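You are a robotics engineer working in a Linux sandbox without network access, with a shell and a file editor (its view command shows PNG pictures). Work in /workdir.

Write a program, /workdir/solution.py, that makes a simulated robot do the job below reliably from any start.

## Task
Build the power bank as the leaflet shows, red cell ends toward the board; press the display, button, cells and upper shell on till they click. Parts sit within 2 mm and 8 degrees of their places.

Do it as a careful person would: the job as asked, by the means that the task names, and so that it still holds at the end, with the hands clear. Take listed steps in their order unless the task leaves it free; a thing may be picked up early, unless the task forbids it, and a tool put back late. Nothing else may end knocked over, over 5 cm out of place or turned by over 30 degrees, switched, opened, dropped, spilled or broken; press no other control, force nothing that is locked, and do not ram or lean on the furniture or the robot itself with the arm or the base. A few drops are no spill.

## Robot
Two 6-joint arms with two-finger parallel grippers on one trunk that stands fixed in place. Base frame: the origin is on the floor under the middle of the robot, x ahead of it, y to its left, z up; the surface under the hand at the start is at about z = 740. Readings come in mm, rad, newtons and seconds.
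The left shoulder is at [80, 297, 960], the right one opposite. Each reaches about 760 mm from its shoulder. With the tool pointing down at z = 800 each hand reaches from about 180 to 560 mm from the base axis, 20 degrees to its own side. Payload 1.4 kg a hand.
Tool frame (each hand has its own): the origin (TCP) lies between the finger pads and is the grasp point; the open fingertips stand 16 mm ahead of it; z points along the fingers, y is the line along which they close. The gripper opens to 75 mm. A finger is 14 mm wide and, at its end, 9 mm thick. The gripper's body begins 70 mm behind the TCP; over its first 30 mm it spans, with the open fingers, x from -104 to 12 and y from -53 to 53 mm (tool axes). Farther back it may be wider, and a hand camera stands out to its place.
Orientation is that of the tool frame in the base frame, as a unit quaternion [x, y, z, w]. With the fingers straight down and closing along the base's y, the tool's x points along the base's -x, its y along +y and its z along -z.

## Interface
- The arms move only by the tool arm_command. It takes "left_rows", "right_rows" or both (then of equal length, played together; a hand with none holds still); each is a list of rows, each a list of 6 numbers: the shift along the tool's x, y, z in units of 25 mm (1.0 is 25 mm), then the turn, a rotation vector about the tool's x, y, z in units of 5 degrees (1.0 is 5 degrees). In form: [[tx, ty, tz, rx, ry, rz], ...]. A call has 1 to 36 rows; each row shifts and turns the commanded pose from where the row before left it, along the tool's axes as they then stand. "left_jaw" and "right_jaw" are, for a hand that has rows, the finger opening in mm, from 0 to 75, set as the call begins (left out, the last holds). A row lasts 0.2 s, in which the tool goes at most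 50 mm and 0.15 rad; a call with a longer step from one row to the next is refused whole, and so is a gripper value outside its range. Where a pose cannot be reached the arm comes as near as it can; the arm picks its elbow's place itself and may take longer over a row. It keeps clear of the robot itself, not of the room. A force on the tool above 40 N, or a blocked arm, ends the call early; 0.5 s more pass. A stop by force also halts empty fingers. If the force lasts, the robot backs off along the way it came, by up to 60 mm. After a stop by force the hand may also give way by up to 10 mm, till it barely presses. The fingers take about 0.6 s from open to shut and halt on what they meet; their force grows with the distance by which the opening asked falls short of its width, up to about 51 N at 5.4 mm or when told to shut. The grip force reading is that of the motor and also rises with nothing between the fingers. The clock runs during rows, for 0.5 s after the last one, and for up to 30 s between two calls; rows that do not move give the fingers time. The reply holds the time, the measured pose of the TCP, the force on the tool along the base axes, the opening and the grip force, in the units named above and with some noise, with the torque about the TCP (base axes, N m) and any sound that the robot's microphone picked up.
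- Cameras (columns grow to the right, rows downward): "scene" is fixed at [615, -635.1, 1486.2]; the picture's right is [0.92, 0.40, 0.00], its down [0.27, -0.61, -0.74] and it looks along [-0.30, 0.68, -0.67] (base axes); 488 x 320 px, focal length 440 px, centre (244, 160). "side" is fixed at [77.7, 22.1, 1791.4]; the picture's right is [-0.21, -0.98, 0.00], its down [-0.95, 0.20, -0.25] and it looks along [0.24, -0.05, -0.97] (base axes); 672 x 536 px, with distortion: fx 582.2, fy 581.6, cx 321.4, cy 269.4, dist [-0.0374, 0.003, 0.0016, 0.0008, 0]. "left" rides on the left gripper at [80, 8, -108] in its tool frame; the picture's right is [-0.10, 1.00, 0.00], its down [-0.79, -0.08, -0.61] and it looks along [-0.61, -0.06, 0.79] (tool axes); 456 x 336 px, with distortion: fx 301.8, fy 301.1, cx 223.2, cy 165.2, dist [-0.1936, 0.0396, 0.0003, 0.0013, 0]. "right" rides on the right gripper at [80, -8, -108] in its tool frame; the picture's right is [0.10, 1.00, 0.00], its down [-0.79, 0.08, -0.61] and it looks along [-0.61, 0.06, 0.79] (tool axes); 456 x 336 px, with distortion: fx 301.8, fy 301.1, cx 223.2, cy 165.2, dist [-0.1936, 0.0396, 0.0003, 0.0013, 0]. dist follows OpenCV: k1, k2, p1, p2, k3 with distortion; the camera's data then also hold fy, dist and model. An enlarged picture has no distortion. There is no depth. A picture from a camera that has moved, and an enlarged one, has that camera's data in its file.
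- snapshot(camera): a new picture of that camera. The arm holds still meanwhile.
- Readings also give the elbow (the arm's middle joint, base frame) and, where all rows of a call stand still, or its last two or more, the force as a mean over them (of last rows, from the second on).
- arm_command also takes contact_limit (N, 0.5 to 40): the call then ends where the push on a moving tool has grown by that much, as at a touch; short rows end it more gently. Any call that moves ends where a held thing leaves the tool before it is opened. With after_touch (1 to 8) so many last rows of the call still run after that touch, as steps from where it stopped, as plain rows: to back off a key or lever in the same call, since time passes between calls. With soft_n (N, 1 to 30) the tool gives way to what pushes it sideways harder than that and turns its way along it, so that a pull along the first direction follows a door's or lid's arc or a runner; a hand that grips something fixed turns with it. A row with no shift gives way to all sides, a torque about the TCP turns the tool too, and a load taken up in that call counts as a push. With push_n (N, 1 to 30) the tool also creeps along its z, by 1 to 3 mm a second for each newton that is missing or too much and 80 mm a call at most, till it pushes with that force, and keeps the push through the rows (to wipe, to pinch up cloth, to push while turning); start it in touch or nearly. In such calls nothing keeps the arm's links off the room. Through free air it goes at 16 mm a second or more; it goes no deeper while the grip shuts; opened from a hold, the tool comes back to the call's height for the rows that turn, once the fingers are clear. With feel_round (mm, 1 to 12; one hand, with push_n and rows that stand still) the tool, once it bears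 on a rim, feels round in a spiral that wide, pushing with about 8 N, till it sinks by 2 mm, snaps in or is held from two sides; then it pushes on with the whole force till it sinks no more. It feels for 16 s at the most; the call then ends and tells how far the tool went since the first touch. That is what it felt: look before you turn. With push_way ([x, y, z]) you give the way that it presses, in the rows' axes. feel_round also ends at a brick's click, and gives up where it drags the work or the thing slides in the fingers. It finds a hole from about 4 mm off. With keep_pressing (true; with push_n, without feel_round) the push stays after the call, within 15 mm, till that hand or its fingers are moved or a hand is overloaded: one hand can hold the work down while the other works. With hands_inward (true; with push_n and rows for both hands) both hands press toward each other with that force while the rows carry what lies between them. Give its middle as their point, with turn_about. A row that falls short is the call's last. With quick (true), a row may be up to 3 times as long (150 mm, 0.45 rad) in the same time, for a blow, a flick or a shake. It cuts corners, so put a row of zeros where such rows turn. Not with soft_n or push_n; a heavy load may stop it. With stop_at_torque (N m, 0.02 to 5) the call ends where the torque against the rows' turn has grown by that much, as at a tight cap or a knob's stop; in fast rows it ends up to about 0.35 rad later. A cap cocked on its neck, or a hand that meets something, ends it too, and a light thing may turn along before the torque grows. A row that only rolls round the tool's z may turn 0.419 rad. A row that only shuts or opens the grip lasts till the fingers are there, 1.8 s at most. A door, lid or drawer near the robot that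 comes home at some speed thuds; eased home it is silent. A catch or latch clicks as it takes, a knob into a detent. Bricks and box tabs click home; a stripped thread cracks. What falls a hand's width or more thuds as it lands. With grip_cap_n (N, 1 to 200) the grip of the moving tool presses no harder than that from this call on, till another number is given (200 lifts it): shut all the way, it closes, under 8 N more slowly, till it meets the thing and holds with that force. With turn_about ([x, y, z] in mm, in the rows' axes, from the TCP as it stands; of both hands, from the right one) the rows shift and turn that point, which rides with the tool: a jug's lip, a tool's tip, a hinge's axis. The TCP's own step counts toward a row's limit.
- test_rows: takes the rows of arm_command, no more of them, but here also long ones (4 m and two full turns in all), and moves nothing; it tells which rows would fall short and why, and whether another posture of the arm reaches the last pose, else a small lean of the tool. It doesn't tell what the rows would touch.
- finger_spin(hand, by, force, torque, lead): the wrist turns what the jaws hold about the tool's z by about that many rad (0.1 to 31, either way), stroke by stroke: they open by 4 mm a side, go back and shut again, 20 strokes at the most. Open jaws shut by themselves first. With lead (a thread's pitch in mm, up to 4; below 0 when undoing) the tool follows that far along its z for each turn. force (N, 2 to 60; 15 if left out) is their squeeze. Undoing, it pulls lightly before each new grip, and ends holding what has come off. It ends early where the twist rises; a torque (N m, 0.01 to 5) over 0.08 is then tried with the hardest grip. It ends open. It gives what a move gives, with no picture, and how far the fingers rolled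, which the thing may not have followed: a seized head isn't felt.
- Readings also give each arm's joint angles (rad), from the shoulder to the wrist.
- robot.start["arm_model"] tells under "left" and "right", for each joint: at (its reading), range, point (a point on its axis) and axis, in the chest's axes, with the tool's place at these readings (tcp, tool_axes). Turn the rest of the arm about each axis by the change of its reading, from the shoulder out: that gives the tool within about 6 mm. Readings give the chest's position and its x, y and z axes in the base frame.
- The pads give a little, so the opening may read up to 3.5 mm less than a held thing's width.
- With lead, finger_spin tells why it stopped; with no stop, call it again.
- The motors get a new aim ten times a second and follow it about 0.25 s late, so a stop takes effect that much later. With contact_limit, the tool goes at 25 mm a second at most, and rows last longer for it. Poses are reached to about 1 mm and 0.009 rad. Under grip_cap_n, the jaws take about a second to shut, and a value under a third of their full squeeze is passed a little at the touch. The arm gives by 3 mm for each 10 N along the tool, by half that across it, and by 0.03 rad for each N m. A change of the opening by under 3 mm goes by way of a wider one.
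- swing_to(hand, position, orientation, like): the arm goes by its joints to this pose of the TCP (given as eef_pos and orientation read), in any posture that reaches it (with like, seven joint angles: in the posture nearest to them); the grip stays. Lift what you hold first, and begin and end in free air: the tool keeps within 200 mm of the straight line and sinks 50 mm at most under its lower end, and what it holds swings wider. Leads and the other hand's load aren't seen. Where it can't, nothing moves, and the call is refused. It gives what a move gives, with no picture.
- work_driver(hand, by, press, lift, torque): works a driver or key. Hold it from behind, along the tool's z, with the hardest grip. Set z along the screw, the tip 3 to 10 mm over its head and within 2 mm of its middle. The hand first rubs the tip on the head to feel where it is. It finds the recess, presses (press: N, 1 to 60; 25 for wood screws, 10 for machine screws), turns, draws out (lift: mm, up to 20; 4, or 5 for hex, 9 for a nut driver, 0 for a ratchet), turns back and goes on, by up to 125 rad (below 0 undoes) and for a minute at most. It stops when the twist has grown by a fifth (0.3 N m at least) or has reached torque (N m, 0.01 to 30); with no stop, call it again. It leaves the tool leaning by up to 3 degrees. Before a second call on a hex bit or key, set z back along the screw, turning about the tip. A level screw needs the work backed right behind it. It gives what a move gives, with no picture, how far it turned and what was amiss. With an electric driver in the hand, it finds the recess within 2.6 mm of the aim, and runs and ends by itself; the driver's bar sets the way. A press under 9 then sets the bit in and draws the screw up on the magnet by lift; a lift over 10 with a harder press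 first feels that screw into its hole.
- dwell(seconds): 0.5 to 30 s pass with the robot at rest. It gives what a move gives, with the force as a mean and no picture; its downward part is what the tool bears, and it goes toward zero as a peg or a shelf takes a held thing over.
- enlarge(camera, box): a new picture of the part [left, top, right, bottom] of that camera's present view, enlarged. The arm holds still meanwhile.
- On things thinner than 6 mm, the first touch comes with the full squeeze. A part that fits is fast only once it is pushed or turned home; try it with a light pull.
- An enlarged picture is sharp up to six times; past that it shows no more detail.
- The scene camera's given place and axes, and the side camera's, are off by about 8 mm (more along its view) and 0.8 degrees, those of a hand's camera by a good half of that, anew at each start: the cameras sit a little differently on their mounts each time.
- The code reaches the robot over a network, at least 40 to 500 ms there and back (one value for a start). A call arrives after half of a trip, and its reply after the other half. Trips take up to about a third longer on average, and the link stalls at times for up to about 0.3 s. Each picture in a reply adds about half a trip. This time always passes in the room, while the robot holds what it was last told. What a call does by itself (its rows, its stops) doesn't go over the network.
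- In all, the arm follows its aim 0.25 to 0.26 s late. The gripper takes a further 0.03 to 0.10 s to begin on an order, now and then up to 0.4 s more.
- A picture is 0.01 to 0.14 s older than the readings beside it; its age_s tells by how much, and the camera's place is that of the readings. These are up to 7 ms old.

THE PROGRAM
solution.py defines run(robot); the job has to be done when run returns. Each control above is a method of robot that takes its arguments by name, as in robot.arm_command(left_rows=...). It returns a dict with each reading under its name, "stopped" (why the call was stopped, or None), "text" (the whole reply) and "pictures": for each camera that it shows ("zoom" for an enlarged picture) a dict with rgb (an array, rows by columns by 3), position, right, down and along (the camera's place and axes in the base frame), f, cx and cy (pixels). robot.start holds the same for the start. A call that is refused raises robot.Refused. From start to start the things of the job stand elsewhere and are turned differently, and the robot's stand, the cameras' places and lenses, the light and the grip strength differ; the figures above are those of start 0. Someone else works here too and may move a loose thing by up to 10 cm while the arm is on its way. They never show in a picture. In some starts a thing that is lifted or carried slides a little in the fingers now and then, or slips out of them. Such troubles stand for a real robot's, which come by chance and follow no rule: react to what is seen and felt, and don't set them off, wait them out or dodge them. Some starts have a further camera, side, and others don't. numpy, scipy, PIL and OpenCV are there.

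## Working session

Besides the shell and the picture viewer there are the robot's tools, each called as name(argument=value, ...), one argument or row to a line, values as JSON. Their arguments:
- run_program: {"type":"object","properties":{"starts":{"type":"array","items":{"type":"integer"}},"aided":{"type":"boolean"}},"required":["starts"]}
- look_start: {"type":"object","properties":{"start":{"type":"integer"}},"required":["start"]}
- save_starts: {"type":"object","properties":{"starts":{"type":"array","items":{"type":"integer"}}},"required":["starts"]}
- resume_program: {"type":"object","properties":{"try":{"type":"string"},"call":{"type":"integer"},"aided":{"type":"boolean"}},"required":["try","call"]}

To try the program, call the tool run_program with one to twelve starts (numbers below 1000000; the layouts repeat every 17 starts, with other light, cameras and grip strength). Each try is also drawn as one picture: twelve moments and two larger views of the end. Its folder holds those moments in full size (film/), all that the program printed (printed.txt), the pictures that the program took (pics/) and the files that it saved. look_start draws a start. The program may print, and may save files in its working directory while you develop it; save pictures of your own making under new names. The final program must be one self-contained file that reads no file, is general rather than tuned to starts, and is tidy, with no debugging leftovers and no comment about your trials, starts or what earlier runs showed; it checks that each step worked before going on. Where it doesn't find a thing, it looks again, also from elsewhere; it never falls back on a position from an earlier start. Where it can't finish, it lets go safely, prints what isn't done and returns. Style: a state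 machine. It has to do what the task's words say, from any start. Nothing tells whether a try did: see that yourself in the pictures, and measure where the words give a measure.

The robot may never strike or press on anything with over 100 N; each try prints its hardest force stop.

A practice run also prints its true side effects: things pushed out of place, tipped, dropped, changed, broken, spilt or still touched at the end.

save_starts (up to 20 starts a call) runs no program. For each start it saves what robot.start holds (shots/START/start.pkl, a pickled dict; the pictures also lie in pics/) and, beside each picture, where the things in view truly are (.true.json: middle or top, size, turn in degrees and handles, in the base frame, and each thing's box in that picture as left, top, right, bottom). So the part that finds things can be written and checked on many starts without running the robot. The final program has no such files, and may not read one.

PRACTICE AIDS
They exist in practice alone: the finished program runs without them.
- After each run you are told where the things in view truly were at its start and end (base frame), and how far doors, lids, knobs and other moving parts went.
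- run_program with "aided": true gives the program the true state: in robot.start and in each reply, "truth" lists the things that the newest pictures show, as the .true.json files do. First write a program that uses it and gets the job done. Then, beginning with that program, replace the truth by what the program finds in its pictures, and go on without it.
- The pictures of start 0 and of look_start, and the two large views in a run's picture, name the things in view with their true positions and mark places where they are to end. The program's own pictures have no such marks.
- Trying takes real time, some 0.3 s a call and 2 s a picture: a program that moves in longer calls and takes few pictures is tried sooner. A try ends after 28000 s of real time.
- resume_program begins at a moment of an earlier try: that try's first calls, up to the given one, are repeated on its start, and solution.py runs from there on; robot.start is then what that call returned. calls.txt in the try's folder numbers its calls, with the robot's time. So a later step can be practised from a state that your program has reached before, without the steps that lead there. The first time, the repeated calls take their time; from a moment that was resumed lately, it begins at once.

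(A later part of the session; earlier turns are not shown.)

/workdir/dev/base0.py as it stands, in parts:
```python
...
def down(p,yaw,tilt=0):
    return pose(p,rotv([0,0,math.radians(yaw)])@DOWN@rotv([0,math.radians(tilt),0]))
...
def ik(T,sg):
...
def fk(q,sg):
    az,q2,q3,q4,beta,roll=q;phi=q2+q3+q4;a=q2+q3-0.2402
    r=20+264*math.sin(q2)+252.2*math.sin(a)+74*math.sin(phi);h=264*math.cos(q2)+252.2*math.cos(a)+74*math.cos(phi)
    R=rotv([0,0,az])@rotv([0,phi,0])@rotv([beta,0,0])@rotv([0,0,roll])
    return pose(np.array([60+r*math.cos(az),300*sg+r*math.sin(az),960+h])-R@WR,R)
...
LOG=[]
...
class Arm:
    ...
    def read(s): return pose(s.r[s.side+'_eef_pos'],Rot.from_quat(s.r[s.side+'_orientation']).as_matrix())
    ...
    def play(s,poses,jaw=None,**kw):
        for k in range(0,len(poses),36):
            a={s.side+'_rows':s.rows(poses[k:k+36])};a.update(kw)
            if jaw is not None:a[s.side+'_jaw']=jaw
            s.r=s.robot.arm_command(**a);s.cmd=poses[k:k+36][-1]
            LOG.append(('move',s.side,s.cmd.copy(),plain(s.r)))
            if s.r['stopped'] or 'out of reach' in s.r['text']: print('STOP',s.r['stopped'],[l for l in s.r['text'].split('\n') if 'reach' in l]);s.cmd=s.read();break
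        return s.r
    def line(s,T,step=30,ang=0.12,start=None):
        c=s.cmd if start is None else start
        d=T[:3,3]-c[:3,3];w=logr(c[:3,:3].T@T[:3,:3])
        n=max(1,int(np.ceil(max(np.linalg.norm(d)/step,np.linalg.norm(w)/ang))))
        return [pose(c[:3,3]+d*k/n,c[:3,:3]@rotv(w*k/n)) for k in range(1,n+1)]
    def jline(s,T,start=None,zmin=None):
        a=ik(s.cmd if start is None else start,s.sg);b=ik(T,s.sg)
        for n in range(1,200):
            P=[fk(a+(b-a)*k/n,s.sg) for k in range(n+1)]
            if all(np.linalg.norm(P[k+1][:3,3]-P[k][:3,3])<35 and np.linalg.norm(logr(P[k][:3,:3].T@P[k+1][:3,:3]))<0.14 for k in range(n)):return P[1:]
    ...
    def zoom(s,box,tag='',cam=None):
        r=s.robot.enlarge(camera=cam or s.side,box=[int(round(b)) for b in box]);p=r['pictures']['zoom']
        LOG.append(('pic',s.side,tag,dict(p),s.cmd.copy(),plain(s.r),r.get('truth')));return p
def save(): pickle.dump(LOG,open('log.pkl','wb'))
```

```bash
cd /workdir && cat dev/params.py dev/lib.py dev/f1.py dev/e2.py mont.py; ls runs/008_start14 runs/008_start14/pics | head -80
```

```text
# parametrised models, for measuring
def m_lower(p):
    S=[rounded(WHITE,both(p['L']),both(p['W']),(0,p['rim']),p['cr'],top=p['rt'],bottom=p['rb'])]
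    fl=p['floor']
    # the tray: floor slab plus walls, so that the inside is open
    S=[rounded(WHITE,both(p['L']),both(p['W']),(0,fl),p['cr'],bottom=p['rb'])]
    full=rounded(WHITE,both(p['L']),both(p['W']),(fl-0.5,p['rim']),p['cr'],top=p['rt'])[1]
    wi,li=p['wi'],p['li']
    for s in(-1,1):
        a=full[full[:,1]*s>0].copy();a[:,1]=s*np.maximum(a[:,1]*s,wi);S.append((WHITE,a))
        a=full[full[:,0]*s>0].copy();a[:,0]=s*np.maximum(a[:,0]*s,li);S.append((WHITE,a))
        S.append(roofed(WHITE,both(p['lo']),(s*wi,s*p['wo']),(fl,p['lip']),both(p['lo']),(s*p['wr0'],s*p['wr1']),p['rise']))
        for e in(-1,1):
            S.append(roofed(WHITE,(s*li,s*p['lo']),(e*p['notch'],e*p['wo']),(fl,p['lip']),(s*p['lr0'],s*p['lr1']),(e*p['notch'],e*p['wo']),p['rise']))
    for c in(p['ra'],p['rb_']):
        S.append(roofed(WHITE,(c-p['rw'],c+p['rw']),both(wi),(fl,p['rib']),(c-.2,c+.2),both(wi),2))
    for x in((p['ra'],p['slot']-p['sw']),(p['slot']+p['sw'],p['rb_'])):
        S.append(roofed(WHITE,x,both(p['cw']),(fl,p['mid']),x,both(.15),1.5))
    for s in(-1,1):
        y=s*p['my']
        for x in(p['m0'],p['m0']+p['pitch']): S.append(box(BLACK,(x-p['mw'],x+p['mw']),(y-p['ml'],y+p['ml']),(fl,fl+.05)))
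        for x in(p['p0'],p['p0']+p['pitch']):
            S.append(box(RED,(x-p['pw'],x+p['pw']),(y-p['pl'],y+p['pl']),(fl,fl+.05)))
            S.append(box(RED,(x-p['pl'],x+p['pl']),(y-p['pw'],y+p['pw']),(fl,fl+.05)))
    return S
def m_torch(p):
    return [rounded(YELLOW,both(p['a']),both(p['b']),(0,p['h']),p['r'],top=p['t'],bottom=p['t']),
            box(WHITE,(-p['a']-.05,p['wx']),both(p['wy']),(p['wz'],p['h']+.05))]
def m_bar(p):
    return [rounded(BLACK,both(p['a']),both(p['b']),(0,p['h']),p['r'],top=p['t'],bottom=p['t'])]+[box(METAL,both(p['pa']),(s*p['y0'],s*p['y1']),(p['z0'],p['z1'])) for s in(-1,1)]
def m_display(p):
    return [rounded(BLACK,both(p['a']),both(p['b']),(0,p['h']),p['r'],top=p['t'],bottom=p['t2']),box(BLUE,both(p['sa']),both(p['sb']),(p['h']-1,p['h']+p['up']))]
def m_button(p):
    return [lathe(RED,[(0,p['r']-p['cb']),(p['cb'],p['r']),(p['h']-p['c'],p['r']),(p['h'],p['r']-p['c'])])]
def m_cell(p):
    r,c=p['r'],p['c']
    return [lathe(PURPLE,[(-p['l'],r-c),(-p['l']+c,r),(p['band'],r)],axis=0),lathe(RED,[(p['band'],r),(p['l1']-c,r),(p['l1'],r-c)],axis=0),
            lathe(METAL,[(-p['l']-.1,p['m0']),(-p['l']+1,p['m0'])],axis=0,sides=16),lathe(METAL,[(p['l1']-1,p['m1']),(p['l1']+.1,p['m1'])],axis=0,sides=16)]
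def m_board(p):
    t=p['t']
    S=[box(GREEN,both(p['a']),both(p['b']),(0,t)),box(METAL,(p['u0'],p['u1']),both(p['uy']),(t,p['uz'])),
       roofed(BLACK,(p['hx']-p['ha'],p['hx']+p['ha']),(p['hy']-p['hb'],p['hy']+p['hb']),(t,p['hz']),(p['hx']-p['ha']+p['hc'],p['hx']+p['ha']-p['hc']),(p['hy']-p['hb']+p['hc'],p['hy']+p['hb']-p['hc']),p['hr']),
       box(METAL,(p['sx']-p['sa'],p['sx']+p['sa']),(p['sy']-p['sa'],p['sy']+p['sa']),(t,p['sz'])),
       lathe(BLACK,[(p['sz'],p['sr']),(p['st']-p['sc'],p['sr']),(p['st'],p['sr2'])],(p['sx'],p['sy']),sides=10),
       box(UNKNOWN,(p['u1']-1,p['u1']+.05),both(p['uy']-.5),(t+.5,p['uz']-.5))]
    for s in(-1,1): S.append(box(UNKNOWN,(p['ox']-p['oa'],p['ox']+p['oa']),(s*p['oy']-p['oa'],s*p['oy']+p['oa']),(t-1,t+.05)))
    return S
def m_upper(p):
    h=p['h']
    return [rounded(GREY,both(p['L']),both(p['W']),(0,h),p['cr'],top=p['t'],bottom=p['b']),
            lathe(BLACK,[(h-1,p['r']),(h+.05,p['r'])],(p['ox'],p['oy']),sides=20),
            box(BLACK,(p['wx']-p['wa'],p['wx']+p['wa']),(p['wy']-p['wb'],p['wy']+p['wb']),(h-1,h+.05))]
P={'lower':dict(L=94,W=24.5,rim=8,cr=4,rt=.3,rb=.8,floor=2,wi=20.9,li=90.4,wo=22.7,lo=92.3,lip=12.5,wr0=21.5,wr1=22.1,lr0=91,lr1=91.7,rise=1.5,notch=7.7,ra=-79.4,rb_=61,rw=1.2,rib=15,slot=-9.4,sw=3,cw=1,mid=12,my=11.1,m0=-69.2,p0=-23.2,pitch=71.8,mw=1.5,ml=5.5,pw=1.65,pl=6),
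'torch':dict(a=4.5,b=14,h=17,r=.7,t=.5,wx=0,wy=6.7,wz=3.5),
'bar':dict(a=2.4,b=20.5,h=16,r=.4,t=.3,pa=2.55,y0=4.5,y1=17.5,z0=2,z1=16.1),
'display':dict(a=5.5,b=11,h=14,r=.7,t=.4,t2=.4,sa=4.3,sb=9.8,up=.1),
'button':dict(r=4.5,h=15,c=.9,cb=.5),
'cell':dict(r=9.1,c=.6,l=32.5,l1=32.3,band=20.5,m0=7,m1=6.5),
'board':dict(a=13.5,b=20,t=1.6,u0=0,u1=13.5,uy=7,uz=8,hx=-7.5,hy=-7.5,ha=2.2,hb=8,hz=5.5,hc=.6,hr=1,sx=-7.5,sy=13,sa=3.3,sz=4,sr=1.8,sr2=1,st=8,sc=1.2,ox=8,oy=15,oa=2.3),
'upper':dict(L=94,W=24.5,h=16,cr=4,t=.6,b=.3,r=5.8,ox=69.3,oy=13,wx=69.3,wy=-7.5,wa=4.6,wb=10)}
MK=dict(lower=m_lower,torch=m_torch,bar=m_bar,display=m_display,button=m_button,cell=m_cell,board=m_board,upper=m_upper)
NAMES={'white lower shell':'lower','black contact bar':'bar','yellow torch module':'torch','green charger board':'board','blue charge display':'display','red button cap':'button','purple cell':'cell','grey upper shell':'upper'}
import pickle,sys,time,glob,os,json
from PIL import Image
sys.path.insert(0,'/workdir')
from mont import mont
for _f in sorted(glob.glob('/workdir/src/*.py')):
    exec(compile(open(_f).read(),_f,'exec'))
exec(open('/workdir/dev/params.py').read())
np.set_printoptions(precision=2,suppress=True,linewidth=170)
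def campose(p):
    U,_,V=np.linalg.svd(np.c_[p['right'],p['down'],p['along']]);return pose(p['position'],U@V)
def truth_pose(t):
    n=NAMES[t['name']];T=pose(t['centre'],rot(Z*t['yaw']*DEG))
    return T if n=='cell' else T@shift(z=-t['size'][2]/2)
def draw(pic,items,scale=1,others=(),text=''):
    im=cv2.resize(np.clip(pic.rgb,0,255).astype('u1'),None,fx=scale,fy=scale,interpolation=cv2.INTER_CUBIC)
    for k,(shape,T) in enumerate(items):
        o=find_outline(pic,shape,T,[x for j,x in enumerate(items) if j!=k]+list(others))
        if not len(o.points): continue
        off,cl=find_edges(pic,o,3)
        for p,a,c in zip(o.pixels,off,cl):
            cv2.circle(im,tuple(int(round(v*16)) for v in (p+.5)*scale-.5),14,(0,255,0) if abs(a)<1.3 and c>.15 else (255,0,255),-1,cv2.LINE_AA,4)
    cv2.putText(im,text,(4,14),0,0.5,(255,255,0),1)
    return im
exec(open('dev/lib.py').read())
L=pickle.load(open('runs/007_start14/log.pkl','rb'))
SH={k:Shape(MK[k](P[k])) for k in P}
bal={s:np.median([b for b in(bench_tone(e[3]['rgb']) for e in L if e[0]=='pic' and e[1]==s and e[2].endswith('full')) if b is not None],0) for s in('left','right')}
print(bal)
out=[];ims={}
for i,e in enumerate(L):
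    if e[0]!='pic' or e[2].endswith('full'):continue
    name=e[2].split('/')[0];n=NAMES[name];t=[x for x in L[0][3]['truth']+e[6] if x['name']==name][0]
    if n=='cell': t=dict(t,centre=[510,177,752],yaw=91)
    eye=campose(e[3]);full=Picture(L[i-1][3],bal[e[1]],eye);z=Picture(e[3],bal[e[1]],eye)
    t0=time.time();T=truth_pose(t)
    sg=[5,5,5,.1,.1,.1]
    if n=='cell':sg[3]=1e-3
    if n=='button':sg[5]=1e-3
    s,T=slide_shape(full,SH[n],T,reach=25)
    if n in('lower','upper'): T=fit_shape([full],SH[n],T,sg,reaches=(8,6,4,3)).T
    s2,T=slide_shape(z,SH[n],T,reach=15)
    f=fit_shape([full,z],SH[n],T,sg,reaches=(12,8,5,3,2))
    out.append((n,i,f.T))
    print(i,n,'%.2f %.2f %.2f %d'%(s,s2,f.support,f.count),twist(inv(truth_pose(t))@f.T)*[1,1,1,57,57,57],'%.2fs'%(time.time()-t0))
    ims.setdefault(n,[]).append(draw(z,[(SH[n],f.T)],text=str(i)))
pickle.dump((bal,out),open('dev/f1.pkl','wb'))
mont(ims['lower'][:12],'tmp/a.png',4,0.85)
mont(sum([ims[k][1:3] for k in ims if k!='lower'],[]),'tmp/b.png',4,0.85)
def run(robot):
    arms={'left':Arm(robot,'left'),'right':Arm(robot,'right')}
    tr=robot.start['truth']
    if isinstance(tr,dict): tr=tr['things']
    things={}
    for t in tr:
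        if 'size' in t and not any(w in t['name'] for w in('banana','leaf','chart')): things.setdefault(t['name'],t)
    for a in arms.values():
        a.play(a.jline(down([280,a.sg*400,980],0)))
    first=True
    for name,t in things.items():
        c=np.array(t['centre'],float);yaw=math.radians(t['yaw']);big=t['size'][0]>100
        a=arms['left' if c[1]>0 else 'right']
        spots=[c] if not big else [c+s*np.array([math.cos(yaw),math.sin(yaw),0]) for s in(-78,0,76)]
        for k,sp in enumerate(spots):
            az=math.degrees(math.atan2(sp[1]-300*a.sg,sp[0]-60))
            for dy,tilt in [(0,22),(-100,0),(-50,-20),(0,-25),(50,-20),(100,0)] if 'upper' not in name else [(0,22),(-80,-10),(80,-10)]:
                T=down(sp,az+dy,tilt)
                cam=T[:3,:3]@np.array([80,0,-108.]);T[:3,3]=sp+cam*0.42-T[:3,0]*14
                if T[2,3]<785: T[2,3]=785
                if not ok(T,a.sg): print(name,dy,'no ik');continue
                hi=a.cmd.copy();hi[2,3]=max(hi[2,3],815);T1=T.copy();T1[2,3]=max(T[2,3],815)
                if not ok(hi,a.sg): hi=a.cmd
                if not ok(T1,a.sg): T1=T
                P=[hi]+a.jline(T1,hi)+[T]
                tx=a.test(P[:36])
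                if first: print(tx); first=False
                if 'short' in tx and 'row ' in tx: print(name,dy,tx[:150]);continue
                a.play(P,jaw=75)
                p=a.zoom([0,0,456,336],name+'/full')
                d=sp-p['position'];x=(d@p['right'])/(d@p['along']);y=(d@p['down'])/(d@p['along']);kk=1-0.1936*(x*x+y*y)
                u=223+302*x*kk;v=165+302*y*kk;w=66 if big or 'cell' in name else 56
                try: a.zoom([max(0,u-w),max(0,v-w*336/456),min(456,u+w),min(336,v+w*336/456)],name+'/%d'%k)
                except robot.Refused as e: print(e)
        hi=a.cmd.copy();hi[2,3]=830
        if not ok(hi,a.sg): hi=a.cmd
        a.play(a.line(hi)+a.jline(down([280,a.sg*400,980],0),hi))
    save()
import sys
from PIL import Image
def mont(files,out,cols=2,scale=1.0):
    ims=[Image.open(f).convert('RGB') if isinstance(f,str) else Image.fromarray(f) for f in files]
    if scale!=1: ims=[i.resize((int(i.width*scale),int(i.height*scale)),Image.LANCZOS) for i in ims]
    w=max(i.width for i in ims);h=max(i.height for i in ims)
    rows=(len(ims)+cols-1)//cols
    M=Image.new('RGB',(w*cols,h*rows))
    for k,i in enumerate(ims): M.paste(i,((k%cols)*w,(k//cols)*h))
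    M.save(out)
if __name__=='__main__':
    mont(sys.argv[4:],sys.argv[1],int(sys.argv[2]),float(sys.argv[3]))
runs/008_start14:
calls.txt
film
film.png
pics
printed.txt
solution.py

runs/008_start14/pics:
000_left.json
000_left.png
000_right.json
000_right.png
000_scene.json
000_scene.png
000_side.json
000_side.png
004_zoom.json
004_zoom.png
005_zoom.json
005_zoom.png
008_zoom.json
008_zoom.png
009_zoom.json
009_zoom.png
011_zoom.json
011_zoom.png
012_zoom.json
012_zoom.png
013_zoom.json
013_zoom.png
016_zoom.json
016_zoom.png
017_zoom.json
017_zoom.png
018_zoom.json
018_zoom.png
020_zoom.json
020_zoom.png
021_zoom.json
021_zoom.png
022_zoom.json
022_zoom.png
024_zoom.json
024_zoom.png
025_zoom.json
025_zoom.png
028_zoom.json
028_zoom.png
029_zoom.json
029_zoom.png
031_zoom.json
031_zoom.png
032_zoom.json
032_zoom.png
033_zoom.json
033_zoom.png
035_zoom.json
035_zoom.png
036_zoom.json
036_zoom.png
037_zoom.json
037_zoom.png
040_zoom.json
040_zoom.png
041_zoom.json
041_zoom.png
042_zoom.json
042_zoom.png
049_zoom.json
049_zoom.png
050_zoom.json
050_zoom.png
051_zoom.json
051_zoom.png
052_zoom.json
052_zoom.png
058_zoom.json
058_zoom.png
060_zoom.json
```

View /workdir/start0/pics/000_scene.png

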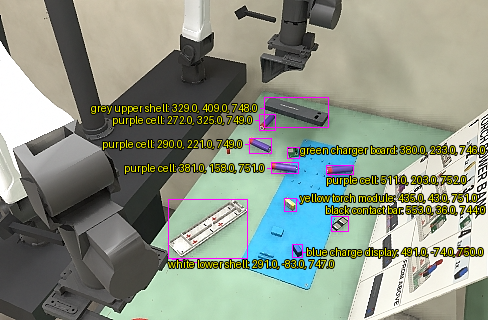

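```bash
cd /workdir && rm -f tmp/* && d=runs/008_start14/pics && ls $d/*.png | tail -12 && python3 mont.py tmp/a.png 4 0.85 $d/004_zoom.png $d/005_zoom.png $d/008_zoom.png $d/009_zoom.png $d/012_zoom.png $d/013_zoom.png $d/017_zoom.png $d/018_zoom.png $d/020_zoom.png $d/021_zoom.png $d/022_zoom.png $d/042_zoom.png && python3 mont.py tmp/b.png 3 0.9 $d/049_zoom.png $d/050_zoom.png $d/051_zoom.png $d/052_zoom.png $d/058_zoom.png $d/060_zoom.png
```

```text
runs/008_start14/pics/040_zoom.png
runs/008_start14/pics/041_zoom.png
runs/008_start14/pics/042_zoom.png
runs/008_start14/pics/049_zoom.png
runs/008_start14/pics/050_zoom.png
runs/008_start14/pics/051_zoom.png
runs/008_start14/pics/052_zoom.png
runs/008_start14/pics/058_zoom.png
runs/008_start14/pics/060_zoom.png
runs/008_start14/pics/061_zoom.png
runs/008_start14/pics/062_zoom.png
runs/008_start14/pics/068_zoom.png
```

View /workdir/tmp/a.png

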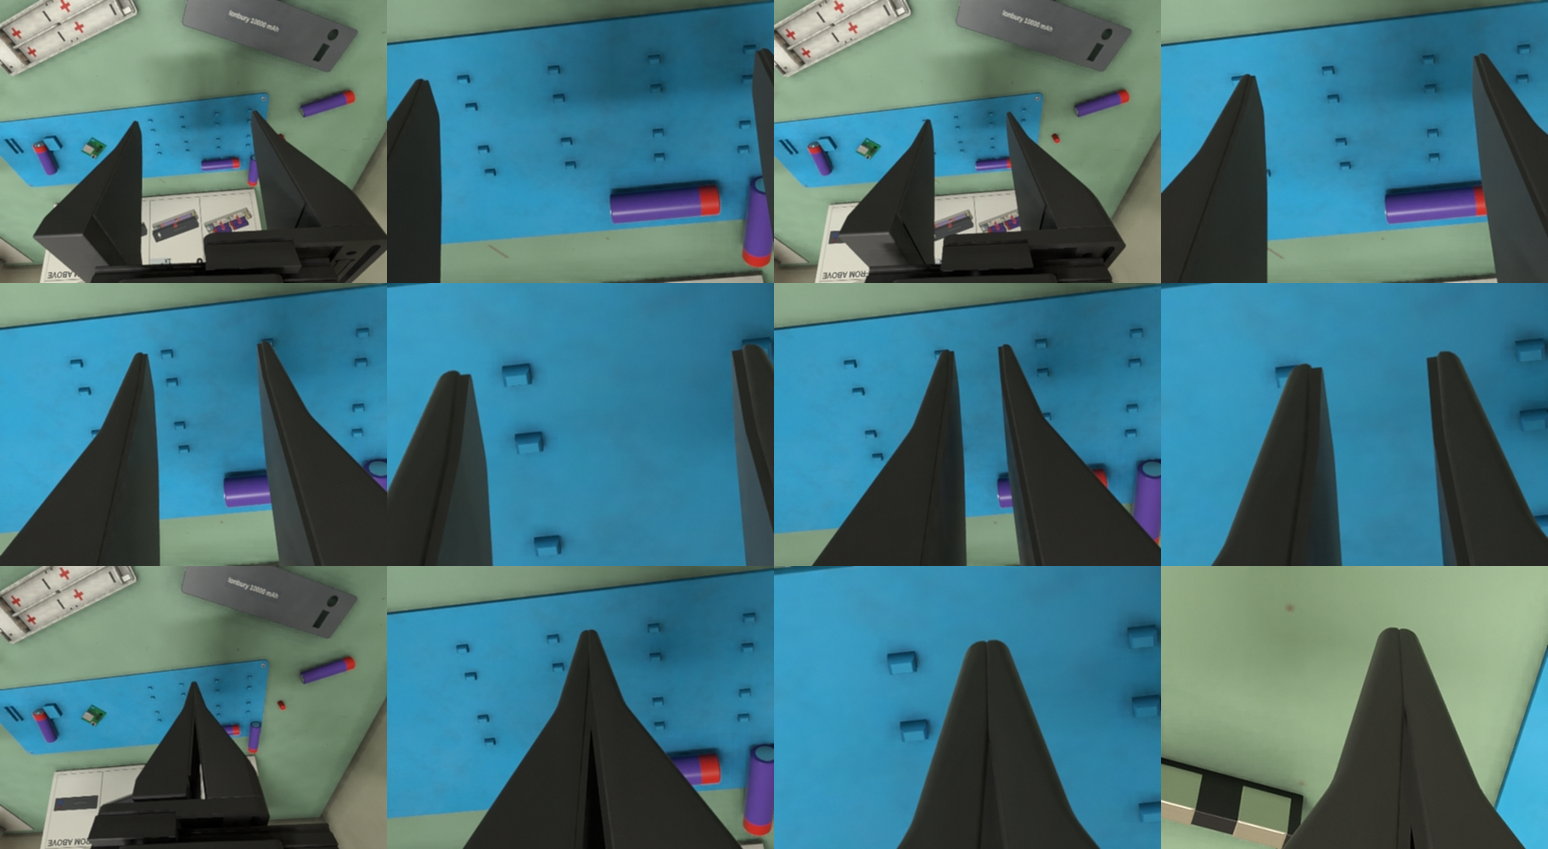

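View /workdir/tmp/b.png

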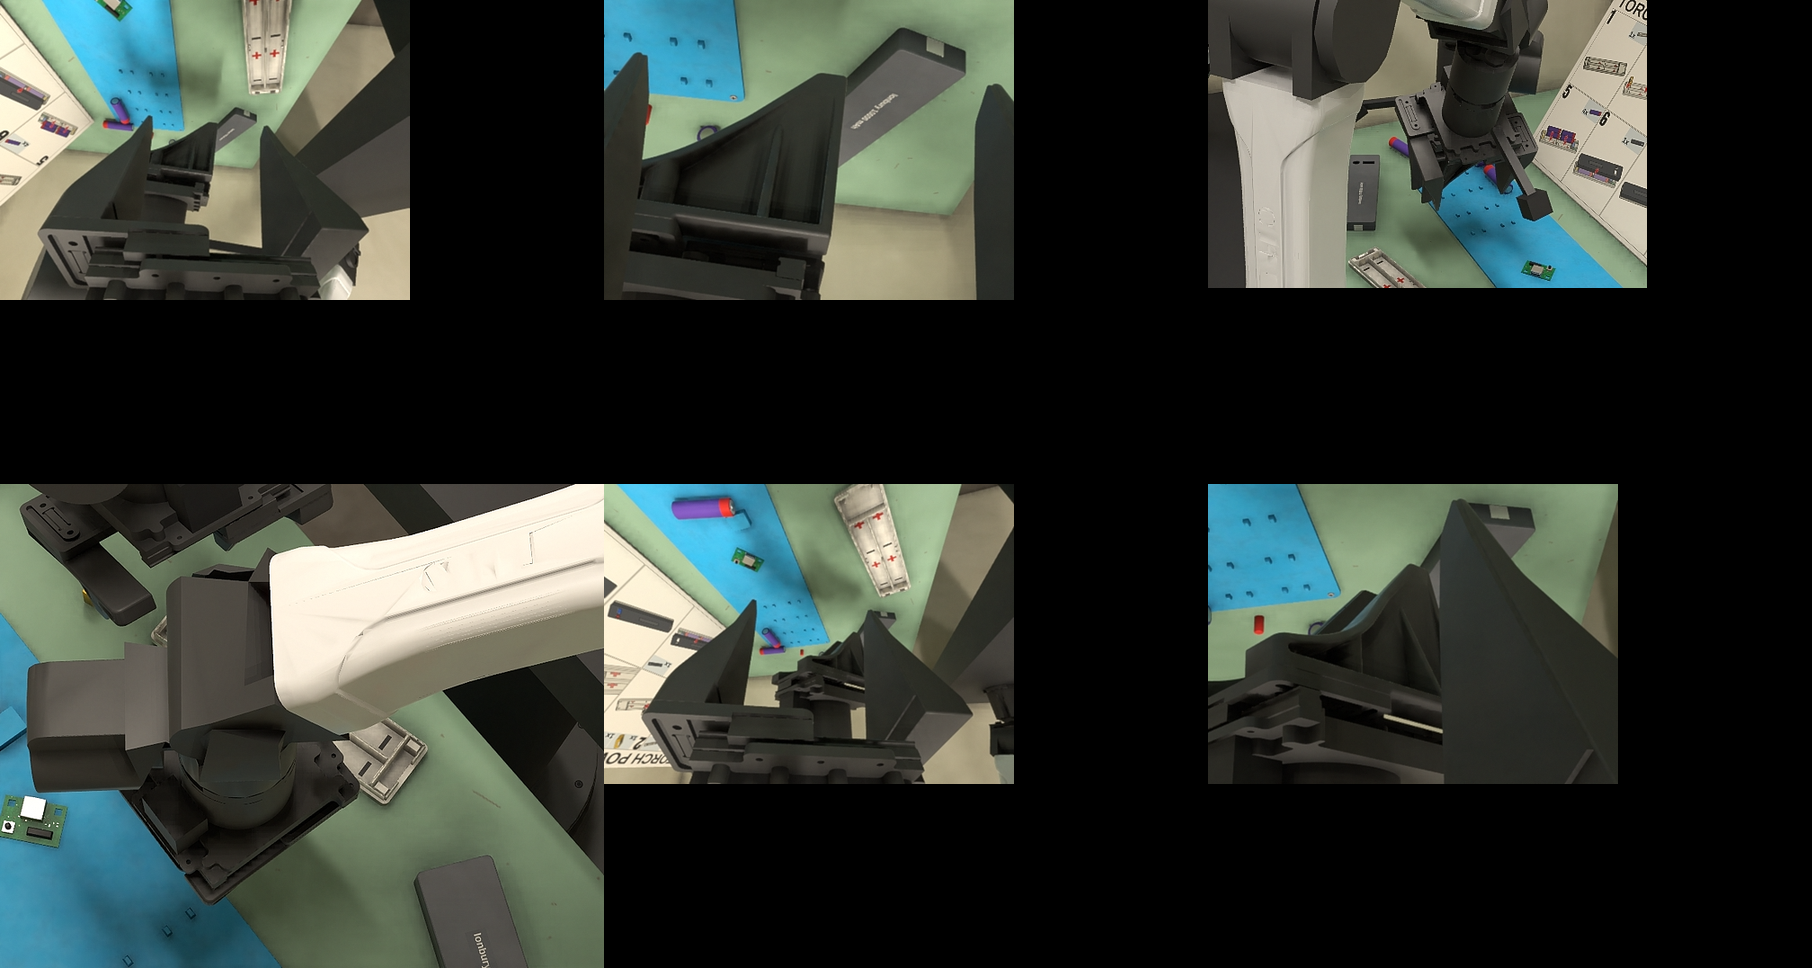

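```bash
cd /workdir && cat > dev/e3.py <<'EOF'
def run(robot):
  try:
    A={s:Arm(robot,s) for s in('left','right')}
    LOG.append(('start',robot.start['arm_model'],robot.start['truth']))
    l,r=A['left'],A['right']
    l.play(l.jline(down([280,400,980],0)))
    r.play(r.jline(down([300,-10,830],20)));r.play(r.line(down([300,-10,785],20)),jaw=75)
    r.zoom([0,0,456,336],'dyn/full')
    t=[x for x in robot.dwell(seconds=0.5)['truth'] if 'lower' in x['name']];print(t)
    q0=ik(r.cmd,-1);box=[110,0,340,170]
    for j,d in enumerate([.002,.003,.003,.004,.004,.008]):
        for k in[1,2,3,4,5,6,7,8,7,6,5,4,3,2,1,0,-1,-2,-3,-4,-5,-6,-7,-8,-6,-4,-2,0]:
            q=q0.copy();q[j]+=k*d
            r.play([fk(q,-1)]);r.zoom(box,'dyn/%d/%d'%(j,k))
    for k in range(3):
        r.r=robot.dwell(seconds=4);r.zoom(box,'creep/%d'%k)
  finally: save()
EOF
cat dev/base0.py dev/e3.py > solution.py; python3 - <<'EOF'
import json,glob
for f in glob.glob('/workdir/shots/14/pics/*side.true.json'):
    d=json.load(open(f))
    for t in (d['things'] if isinstance(d,dict) else d): print(t.get('name'),t.get('centre'),t.get('yaw'))
EOF
```

```text
white lower shell [277.0, 0.0, 747.0] -75.0
black contact bar [465.0, -266.0, 748.0] 173.0
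yellow torch module [327.0, -134.0, 748.0] -68.0
green charger board [457.0, -31.0, 747.0] -139.0
blue charge display [324.0, -251.0, 747.0] 149.0
red button cap [470.0, 275.0, 748.0] -52.0
purple cell [510.0, 177.0, 752.0] 91.0
purple cell [462.0, -115.0, 752.0] 168.0
purple cell [534.0, 236.0, 752.0] -2.0
purple cell [414.0, 328.0, 749.0] 106.0
grey upper shell [306.0, 238.0, 748.0] 67.0
red banana plug [430.0, -378.0, 745.0] -90.0
red test lead [320.0, -410.0, 743.0] None
leaflet [691.0, 32.0, 873.0] -90.0
```

run_program(
  starts=[14],
  aided=true,
)

```text
start 14: the program ran to its end; ended at 237 s after 347 calls; force stops 0; side effects: none; picture: runs/009_start14/film.png
truly, at the start (base frame, mm): white lower shell middle [277.0, 0.0, 747.0], turned -75.0 degrees; black contact bar middle [465.0, -266.0, 748.0], turned 173.0 degrees; yellow torch module middle [327.0, -134.0, 748.0], turned -68.0 degrees; green charger board middle [457.0, -31.0, 747.0], turned -139.0 degrees; blue charge display middle [324.0, -251.0, 747.0], turned 149.0 degrees; red button cap middle [470.0, 275.0, 748.0], turned -52.0 degrees; purple cell middle [510.0, 177.0, 752.0], turned 91.0 degrees; purple cell middle [462.0, -115.0, 752.0], turned 168.0 degrees; purple cell middle [534.0, 236.0, 752.0], turned -2.0 degrees; purple cell middle [414.0, 328.0, 749.0], turned 106.0 degrees; grey upper shell middle [306.0, 238.0, 748.0], turned 67.0 degrees; red banana plug middle [430.0, -378.0, 745.0], turned -90.0 degrees; red test lead middle [320.0, -410.0, 743.0]; leaflet middle [691.0, 32.0, 873.0], turned -90.0 degrees
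truly, at the end (base frame, mm): white lower shell middle [277.0, 0.0, 747.0], turned -75.0 degrees; black contact bar middle [465.0, -266.0, 748.0], turned 173.0 degrees; yellow torch module middle [327.0, -134.0, 748.0], turned -68.0 degrees; green charger board middle [457.0, -31.0, 747.0], turned -139.0 degrees; blue charge display middle [324.0, -251.0, 747.0], turned 149.0 degrees; red button cap middle [470.0, 275.0, 748.0], turned -52.0 degrees; purple cell middle [510.0, 177.0, 752.0], turned 91.0 degrees; purple cell middle [462.0, -115.0, 752.0], turned 168.0 degrees; purple cell middle [534.0, 236.0, 752.0], turned -2.0 degrees; purple cell middle [414.0, 328.0, 749.0], turned 106.0 degrees; grey upper shell middle [306.0, 238.0, 748.0], turned 67.0 degrees; leaflet middle [691.0, 32.0, 873.0], turned -90.0 degrees; red banana plug middle [430.0, -378.0, 745.0], turned -90.0 degrees; red test lead middle [320.0, -410.0, 743.0]
[{'name': 'white lower shell', 'centre': [277.0, 0.0, 747.0], 'size': [188.0, 49.0, 15.0], 'yaw': -75.0, 'tilt': 0, 'foot_top_z': [740.0, 755.0]}]
```

```bash
cd /workdir && cat > dev/a3.py <<'EOF'
exec(open('dev/lib.py').read())
B={};exec(open('dev/base0.py').read(),B)
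L=pickle.load(open('runs/009_start14/log.pkl','rb'))
pics=[e for e in L if e[0]=='pic']
def qread(r,side='right',sg=-1):
    a=r[side+'_joint angles'];return np.array([-sg*a[0],a[1],a[3],a[4],-sg*(a[5]-math.pi/2),-sg*a[6]])
g0=cv2.cvtColor(pics[1][3]['rgb'],cv2.COLOR_RGB2GRAY).astype('f4')
last=None
for e in pics[1:]:
    qc=B['ik'](e[4],-1);qr=qread(e[5])
    g=cv2.cvtColor(e[3]['rgb'],cv2.COLOR_RGB2GRAY).astype('f4')
    (dx,dy),_=cv2.phaseCorrelate(g0[20:220,60:400],g[20:220,60:400],cv2.createHanningWindow((340,200),cv2.CV_32F))
    if last is None: qc0,qr0=qc,qr;print('q',qc,'read-cmd mrad',(qr-qc)*1000, e[3]['f'])
    j=e[2].split('/')[1]
    if j!=last:print('---')
    last=j
    print(e[2].ljust(9),np.round((qr-qc0)*1000).astype(int),'%.1f %.1f'%(dx,dy),e[5]['right_force'])
EOF
python3 dev/a3.py
```

```text
q [0.83 0.74 1.61 0.79 0.   0.48] read-cmd mrad [ -1.74  -7.31 -19.75  19.46   5.2   10.32] 536.5
---
dyn/0/1   [ -2  -7 -20  19   5  10] 0.0 0.0 [0.7, -0.4, 2.4]
dyn/0/2   [ -1  -7 -10  10   3   3] 2.2 11.4 [1.7, 0.4, 1.9]
dyn/0/3   [ -1  -7 -10  10   3   3] 2.1 12.1 [1.7, 0.0, 2.0]
dyn/0/4   [  1  -7 -10  10   3   3] -0.1 12.8 [0.6, -0.5, 1.7]
dyn/0/5   [  3  -7 -10  10   3   3] -0.9 13.6 [1.4, -1.1, 1.1]
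dyn/0/6   [ 6 -9 -8 10  3  3] -5.4 14.5 [1.0, 1.0, 2.2]
dyn/0/7   [15 -9  4 -1  3  3] -12.9 32.0 [1.9, 1.5, 0.8]
dyn/0/8   [17 -9 11 -4  3  5] -15.2 40.5 [2.5, 0.3, 2.1]
dyn/0/7   [17 -9 11 -4  3  5] -14.8 38.9 [0.7, -0.9, 1.0]
dyn/0/6   [15 -7  9 -4  3  5] -14.9 39.0 [-2.3, -1.6, 1.1]
dyn/0/5   [13 -7  9 -4  3  3] -14.9 39.0 [-2.9, -2.3, 1.2]
dyn/0/4   [13 -7  9 -4  3  3] -14.9 38.9 [-2.3, -2.3, 1.2]
dyn/0/3   [12 -7  9 -6  3  6] -16.0 38.8 [-0.9, 0.0, 1.5]
dyn/0/2   [12 -7  9 -4  3  5] -15.9 38.9 [-2.1, -0.8, 1.1]
dyn/0/1   [10 -7  9 -6  3  5] -14.1 38.0 [-1.8, -0.1, 1.4]
dyn/0/0   [ 8 -7  9 -6  3  5] -12.5 37.9 [-0.7, 0.5, 1.7]
dyn/0/-1  [ 8 -7  9 -6  3  5] -11.3 37.2 [-0.9, -0.2, 1.2]
dyn/0/-2  [ 8 -7  9 -9  3  6] -12.2 33.1 [-1.2, 0.9, 0.0]
dyn/0/-3  [-2 -5  9 -9  3  3] 0.4 31.0 [-2.1, -1.1, 1.2]
dyn/0/-4  [-4 -5  9 -9  3  1] 4.2 30.2 [-0.6, 0.7, 0.0]
dyn/0/-5  [-6 -5  9 -8  3 -1] 5.3 28.4 [-5.6, -3.0, 1.3]
dyn/0/-6  [-11  -5   9  -9   2  -1] 8.7 25.3 [-2.2, 0.3, 1.9]
dyn/0/-7  [-13  -5   7  -8   2  -1] 14.1 24.9 [-1.0, -1.1, 0.1]
dyn/0/-8  [-15  -5   7  -8   2  -1] 14.2 24.7 [-1.7, -0.6, -0.1]
dyn/0/-6  [-13  -5   7  -8   2  -1] -7.6 19.5 [-1.9, -0.2, 0.5]
dyn/0/-4  [-9 -7  9 -9  3 -1] -6.7 19.8 [3.3, 3.4, -1.4]
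dyn/0/-2  [-11  -5   6   1   2  -6] 15.8 26.5 [-7.7, -7.0, 1.5]
dyn/0/0   [-8 -5  6 -1  3 -4] 15.6 26.7 [-1.4, -3.3, 0.7]
---
dyn/1/1   [-6 -5  6 -1  3 -2] 12.7 27.3 [-0.1, -1.2, 0.4]
dyn/1/2   [-1 -5  6 -6  2  5] 2.2 27.3 [-4.5, -5.3, 2.5]
dyn/1/3   [ 1 -4  6 -6  2  5] 2.1 28.7 [-0.8, -1.6, 1.0]
dyn/1/4   [ 1 -4  6 -6  2  5] 2.6 29.7 [-0.1, -0.7, 2.9]
dyn/1/5   [ 1  3  6 -6  2  5] 8.3 48.6 [-1.9, -3.0, 1.8]
dyn/1/6   [ 1  7  6 -6  2  5] 4.0 44.0 [-0.9, -1.7, 1.8]
dyn/1/7   [ 3  7  7 -6  2  5] 3.8 44.3 [0.2, -2.5, 1.5]
dyn/1/8   [ 3 15  6 -6  3  5] 8.6 56.2 [-2.4, -4.2, 1.8]
dyn/1/7   [ 3 15  6 -6  3  5] 5.8 52.8 [-1.7, -3.3, 1.1]
dyn/1/6   [ 3 15  6 -6  3  5] 7.8 55.9 [1.0, -1.3, -0.2]
dyn/1/5   [ 3 15  6 -6  3  5] 7.9 56.6 [-1.7, -2.0, -0.6]
dyn/1/4   [ 3 14  6 -6  2  5] -14.8 53.1 [4.4, 2.5, -1.5]
dyn/1/3   [ 3 15  6 -6  2  5] 9.9 58.4 [-1.0, -1.9, -0.6]
dyn/1/2   [ 3 15  6 -4  2  5] -12.0 51.3 [-1.2, -1.2, -0.3]
dyn/1/1   [ 1 14  2 -4  0  5] -0.4 50.4 [4.5, 5.5, -2.7]
dyn/1/0   [ 3 14  2 -2  2  5] -1.0 50.2 [-0.4, 0.1, -1.4]
dyn/1/-1  [ 3 14  2 -2  2  5] -0.9 50.0 [-0.5, -0.1, -1.4]
dyn/1/-2  [ 3 14  0 -1  2  5] 4.9 49.9 [-1.4, -1.6, -2.3]
dyn/1/-3  [ 3 14 -1  1  2  5] 7.2 51.5 [-1.4, -1.0, -1.8]
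dyn/1/-4  [ 3  8  0 -4  2  5] 13.4 44.9 [3.2, 4.0, -2.0]
dyn/1/-5  [ 3  8 -1 -4  2  5] 0.3 38.6 [3.0, 1.8, -1.5]
dyn/1/-6  [ 3  8 -1 -1  2  5] -0.1 38.2 [-1.0, -1.5, -2.2]
dyn/1/-7  [ 5  0  0 -4  2  5] -4.9 27.3 [3.7, 2.3, -1.3]
dyn/1/-8  [ 3 -2 -1 -2  2  5] -5.6 25.4 [3.9, 4.7, -4.6]
dyn/1/-6  [ 1  0 -1  1  0  5] -2.7 29.9 [-4.1, -4.2, -0.7]
dyn/1/-4  [ 3 -2 -1 -1  2  5] -3.2 29.7 [2.9, 2.4, -0.9]
dyn/1/-2  [ 3  0 -1 -2  2  5] -3.7 28.3 [2.0, 1.3, 0.5]
dyn/1/0   [ 3  0 -1 -1  2  5] -3.6 28.5 [1.4, 1.7, 0.4]
---
dyn/2/1   [ 3  0  0 -2  2  5] -3.4 29.8 [2.1, 2.0, 0.3]
dyn/2/2   [3 0 0 5 2 5] -1.6 34.0 [0.0, -0.5, 1.3]
dyn/2/3   [1 0 2 5 2 5] -1.0 36.7 [2.7, 3.8, -0.4]
dyn/2/4   [ 3 -2  6  5  2  5] 1.4 44.2 [3.1, 2.8, -0.4]
dyn/2/5   [ 3  0 16  1  3  3] -5.9 57.4 [-1.2, -3.2, 1.6]
dyn/2/6   [ 1 -2 16 -1  3  3] -3.4 59.0 [2.8, 3.4, -1.3]
dyn/2/7   [-1  0 16  1  0  3] -12.0 58.2 [2.6, 2.6, -0.1]
dyn/2/8   [ 1 -2 23 -1  2  5] 5.3 66.9 [2.6, 1.6, 0.7]
dyn/2/7   [-1  0 21  5  2  5] 17.7 76.8 [-4.9, -3.5, -0.3]
dyn/2/6   [ 1  0 14 10  2  5] -23.8 57.2 [-2.1, -2.8, -1.4]
dyn/2/5   [ 1  0  6 15  2  5] 4.7 58.0 [-2.8, -2.6, -1.4]
dyn/2/4   [-1  0 -1 19  2  5] -14.6 45.5 [-2.8, -3.4, 0.2]
dyn/2/3   [-1  0 -3 19  2  5] -6.9 44.2 [-1.7, -1.4, 0.0]
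dyn/2/2   [-1  0 -3 19  2  5] -5.2 44.7 [-2.3, -1.2, 0.1]
dyn/2/1   [  1   0 -10  19   2   5] -1.0 30.7 [-3.4, -3.2, 0.0]
dyn/2/0   [  1  -2 -12  20   0   1] -0.7 26.4 [3.4, 3.1, -1.6]
dyn/2/-1  [ -1   0 -14  20   0   1] -1.0 26.4 [-2.6, -0.9, -0.6]
dyn/2/-2  [ -1   0 -17  20   0   1] -3.0 21.1 [0.9, 1.4, -0.6]
dyn/2/-3  [ -2   0 -24  22   0   1] -6.4 12.4 [2.3, 3.1, -0.7]
dyn/2/-4  [ -1   0 -26  22   0   1] -6.4 10.8 [-2.3, -0.7, -0.5]
dyn/2/-5  [ -1   0 -26  22   0   1] -6.5 10.7 [-2.5, -1.4, -0.2]
dyn/2/-6  [ -1   0 -34  22   0   1] -9.8 -1.3 [-2.7, -3.1, 0.7]
dyn/2/-7  [  1   0 -34  24   0   1] -9.9 -1.4 [-4.8, -5.3, 0.0]
dyn/2/-8  [ -1   0 -40  22   0   1] -11.9 -8.7 [1.2, 2.4, -0.3]
dyn/2/-6  [ -1   0 -31  10   0   1] -11.2 -8.3 [1.0, 1.0, 1.2]
dyn/2/-4  [ -2   0 -19   5  -2  -1] -7.3 6.2 [-2.7, -3.2, 0.2]
dyn/2/-2  [ -2   0 -14   1   0  -1] -6.2 10.6 [0.7, 1.2, 0.3]
dyn/2/0   [ -2   0 -12   1   0  -2] -5.1 12.8 [1.6, 1.4, 1.2]
---
dyn/3/1   [ -2   2 -10   6   2  -2] -5.0 17.8 [-4.7, -4.7, 1.4]
dyn/3/2   [-1  0  9  1  0 -2] 3.5 44.2 [1.7, 2.4, 0.3]
dyn/3/3   [ 3  0 14  1  2 -2] 6.0 53.9 [-2.4, -2.2, 0.3]
dyn/3/4   [ 1 -2 14 -1  2 -2] 6.1 54.0 [3.0, 2.4, -1.2]
dyn/3/5   [ 3  0 14 12  3 -2] -1.4 64.6 [-2.3, -3.2, 0.1]
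dyn/3/6   [ 3  0  7 26  2 -2] -6.3 62.8 [-3.7, -4.4, -1.1]
dyn/3/7   [ 1  0  4 34  2 -2] 27.6 -13.7 [-5.4, -5.9, 0.3]
dyn/3/8   [ 3  0 -3 40  2 -2] 11.4 64.6 [-2.8, -5.1, -0.3]
dyn/3/7   [ 1  0 -7 40  2 -2] 4.6 54.6 [-3.4, -3.2, -0.4]
dyn/3/6   [  3   0 -14  41   2  -1] -11.1 44.5 [-2.3, -3.7, 1.3]
dyn/3/5   [  1   0 -14  40   0  -1] -10.9 44.6 [-1.6, -1.1, 0.4]
dyn/3/4   [  1   0 -14  40   2  -1] 1.7 47.6 [-1.3, -3.3, -0.3]
dyn/3/3   [ -2   0 -17  33   0  -1] 1.5 26.2 [4.3, 5.2, 0.2]
dyn/3/2   [  1   0 -17  31   2  -1] 1.4 26.2 [-2.2, -0.6, -0.9]
dyn/3/1   [  1   0 -17  20   0  -1] -3.1 21.5 [1.5, 1.6, 1.6]
dyn/3/0   [ -1   0 -17  20   0  -1] -3.3 22.3 [-2.4, -1.2, 1.2]
dyn/3/-1  [  1   0 -15   8   0  -1] -6.2 12.7 [2.1, 1.7, 0.5]
dyn/3/-2  [ 1  0 -5 -6  0 -1] -8.2 15.2 [4.3, 4.3, 0.2]
dyn/3/-3  [  1   0  -1 -13   2  -1] -4.6 18.6 [2.2, 2.6, 0.5]
dyn/3/-4  [  1   0  -1 -13   0  -1] -4.3 18.6 [-3.1, -2.5, 1.1]
dyn/3/-5  [  3   0   0 -23   2  -1] -6.6 10.5 [-3.1, -3.3, 1.5]
dyn/3/-6  [  1   0   0 -23   0  -1] -6.7 10.9 [0.9, 1.2, -0.2]
dyn/3/-7  [  1   0   0 -27   0  -1] -7.3 7.6 [0.4, -0.5, 0.9]
dyn/3/-8  [  1   0   0 -29   0  -1] -7.8 7.0 [-1.9, -1.8, 0.8]
dyn/3/-6  [ -1   0   0 -30   0  -1] -7.9 6.1 [4.4, 5.7, -0.6]
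dyn/3/-4  [ -1   0   0 -29   0  -1] -7.2 8.9 [2.1, 1.9, 1.3]
dyn/3/-2  [ -1   0   6 -22   0  -1] -3.2 22.2 [3.1, 4.0, -0.6]
dyn/3/0   [-1  0  7 -2  0 -1] 1.1 40.8 [-3.7, -2.3, -1.0]
---
dyn/4/1   [-2  0  7 -4  0 -1] 1.1 40.0 [-1.4, -0.3, -0.9]
dyn/4/2   [ 1  0  7 -4  5 -1] 2.2 39.1 [-1.3, -1.3, -0.8]
dyn/4/3   [-1  0  7 -4  5 -1] 2.1 38.2 [-1.9, -2.2, 0.0]
dyn/4/4   [-1  0  7 -4  5 -1] 2.9 38.1 [-0.8, -1.5, -0.4]
dyn/4/5   [-4  0 -3  5  5 -4] 3.8 31.2 [-2.5, -3.0, -0.2]
dyn/4/6   [-4  0 -3  3 14 -4] 7.7 25.0 [-2.8, -1.5, -0.8]
dyn/4/7   [-6  0 -3  3 14 -6] 10.6 24.2 [-1.5, -0.2, -0.3]
dyn/4/8   [-6  2 -5  8 24 -6] 18.2 21.0 [-4.0, -4.6, -0.1]
dyn/4/7   [-6  0 -5  6 22 -6] 18.4 20.0 [-3.4, -3.3, 0.1]
dyn/4/6   [-8  2 -7  6 22 -8] 18.4 19.4 [-2.8, -1.9, 0.0]
dyn/4/5   [-6  2 -7  8 22 -6] 18.4 19.1 [-3.2, -3.5, -0.5]
dyn/4/4   [ -6   2 -12  10  19  -8] 15.2 12.3 [-3.8, -3.5, -0.3]
dyn/4/3   [ -6   2 -12  10  19  -8] 15.1 12.4 [-0.7, -1.0, 0.4]
dyn/4/2   [ -2   0 -10   6  17  -4] 14.6 12.5 [3.3, 3.2, 1.4]
dyn/4/1   [ -4   2 -12   8  10  -6] 9.3 14.5 [-2.4, -3.1, 0.9]
dyn/4/0   [ -2   2 -12   8  10  -4] 9.4 15.0 [-0.9, -1.6, 1.3]
dyn/4/-1  [ -2   0 -10   8   2  -6] 5.8 18.8 [2.0, 1.7, 0.3]
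dyn/4/-2  [ -1   2 -10   6   2  -2] 3.6 18.7 [1.5, -0.1, 0.8]
dyn/4/-3  [ -1   0 -10   5  -5  -2] -2.4 19.4 [4.5, 3.4, 0.4]
dyn/4/-4  [ 1  0 -8  5 -5 -2] -3.4 22.3 [1.4, 0.9, 1.6]
dyn/4/-5  [  1   2  -5   1 -12  -2] -8.6 25.6 [1.6, 0.8, 1.4]
dyn/4/-6  [  3   2  -5   1 -12  -1] -11.6 27.6 [0.6, 0.2, 1.1]
dyn/4/-7  [  3   0  -5   1 -21  -1] -17.8 31.0 [2.0, 3.1, 0.2]
dyn/4/-8  [  5   2  -5   3 -21  -1] -18.1 31.1 [0.6, -0.5, 1.3]
dyn/4/-6  [  3   2  -5   1 -21  -1] -18.3 30.7 [0.9, 1.2, 1.2]
dyn/4/-4  [  3   2  -5   3 -18  -1] -18.5 30.0 [-2.9, -3.1, 2.4]
dyn/4/-2  [  5   2  -5   1 -14   1] -16.1 31.0 [1.4, 1.7, -0.2]
dyn/4/0   [  5   2  -5   1 -11   1] -15.0 31.2 [1.0, 0.3, 1.1]
---
dyn/5/1   [  5   2  -5   1 -11   6] -15.0 31.1 [1.7, 0.9, 0.5]
dyn/5/2   [ 1  2 -5  1 -9 12] -15.9 31.0 [-0.3, 0.7, 1.1]
dyn/5/3   [-1  2 -5  3 -9 15] -15.0 29.0 [-2.0, -1.2, 0.1]
dyn/5/4   [-1  2 -5  1 -7 24] -17.0 28.9 [-1.9, -0.8, 0.3]
dyn/5/5   [-1  2 -5  1 -4 34] -16.8 27.3 [0.7, 1.0, 0.4]
dyn/5/6   [-1  2 -5 -2 -5 34] -17.8 25.2 [-3.5, -2.5, 1.6]
dyn/5/7   [-1  2 -5 -2 -4 41] -20.5 28.8 [-0.6, -0.2, 0.6]
dyn/5/8   [-2  2 -5 -2 -4 50] -21.0 24.5 [-0.5, 0.3, 1.1]
dyn/5/7   [-2  2 -3 -2 -4 50] -20.1 24.4 [0.2, 0.6, 1.1]
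dyn/5/6   [-2  2 -3 -2 -4 48] -19.9 24.9 [0.6, 0.7, 0.8]
dyn/5/5   [-2  2 -3 -2 -4 41] -18.5 25.5 [0.1, 0.8, 0.4]
dyn/5/4   [-2  2 -3 -2 -4 36] -15.8 25.7 [0.2, 0.7, 0.3]
dyn/5/3   [-2  3 -3 -2 -4 27] -13.7 26.5 [0.9, 1.6, 0.3]
dyn/5/2   [-2  3 -3 -2 -4 22] -12.2 27.2 [-1.0, 0.7, 0.4]
dyn/5/1   [-2  3 -3 -2 -4 15] -10.2 27.7 [-0.4, 0.9, 0.2]
dyn/5/0   [-1  2 -3 -2 -4 -4] -5.3 28.7 [3.3, 4.2, -0.4]
dyn/5/-1  [-2  2  0 -2 -4 -4] -4.0 32.6 [2.0, 2.3, 0.6]
dyn/5/-2  [ -2   3   6  -2  -5 -18] 0.3 37.6 [-5.3, -4.7, 0.2]
dyn/5/-3  [ -4   3   2   1  -5 -27] 1.9 34.9 [-3.6, -2.2, -0.9]
dyn/5/-4  [ -4   3  -1   5  -5 -34] 3.3 31.9 [-3.4, -2.2, 0.2]
dyn/5/-5  [ -4   3  -3   5  -5 -42] 8.9 38.5 [-3.1, -2.4, -0.8]
dyn/5/-6  [ -4   3  -1   3  -5 -48] 6.3 27.8 [-2.4, -1.1, -0.7]
dyn/5/-7  [ -4   3  -3   3  -5 -53] 7.7 27.2 [-0.8, -1.5, -0.6]
dyn/5/-8  [ -4   3  -3   3  -5 -63] 18.0 28.4 [-1.4, -1.7, -0.3]
dyn/5/-6  [ -4   3  -3   5  -5 -62] 10.0 25.9 [-2.6, -2.6, 0.1]
dyn/5/-4  [ -4   3  -3   3  -5 -44] 10.1 37.6 [-1.0, -1.3, -0.2]
dyn/5/-2  [ -4   3  -3   5  -5 -30] 6.5 35.9 [-2.7, -1.9, -0.6]
dyn/5/0   [ -4   3  -3   5  -5 -14] 0.5 29.0 [-1.9, -1.2, -1.2]
---
creep/0   [ -6   3  -5   5  -5 -14] 2.4 32.1 [-2.2, -1.8, 0.5]
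---
creep/1   [ -6   3  -5   5  -5 -14] 0.6 26.4 [-2.2, -0.5, -0.8]
---
creep/2   [ -6   3  -7   5  -5 -14] 0.5 25.1 [-2.0, -2.0, -0.2]
```

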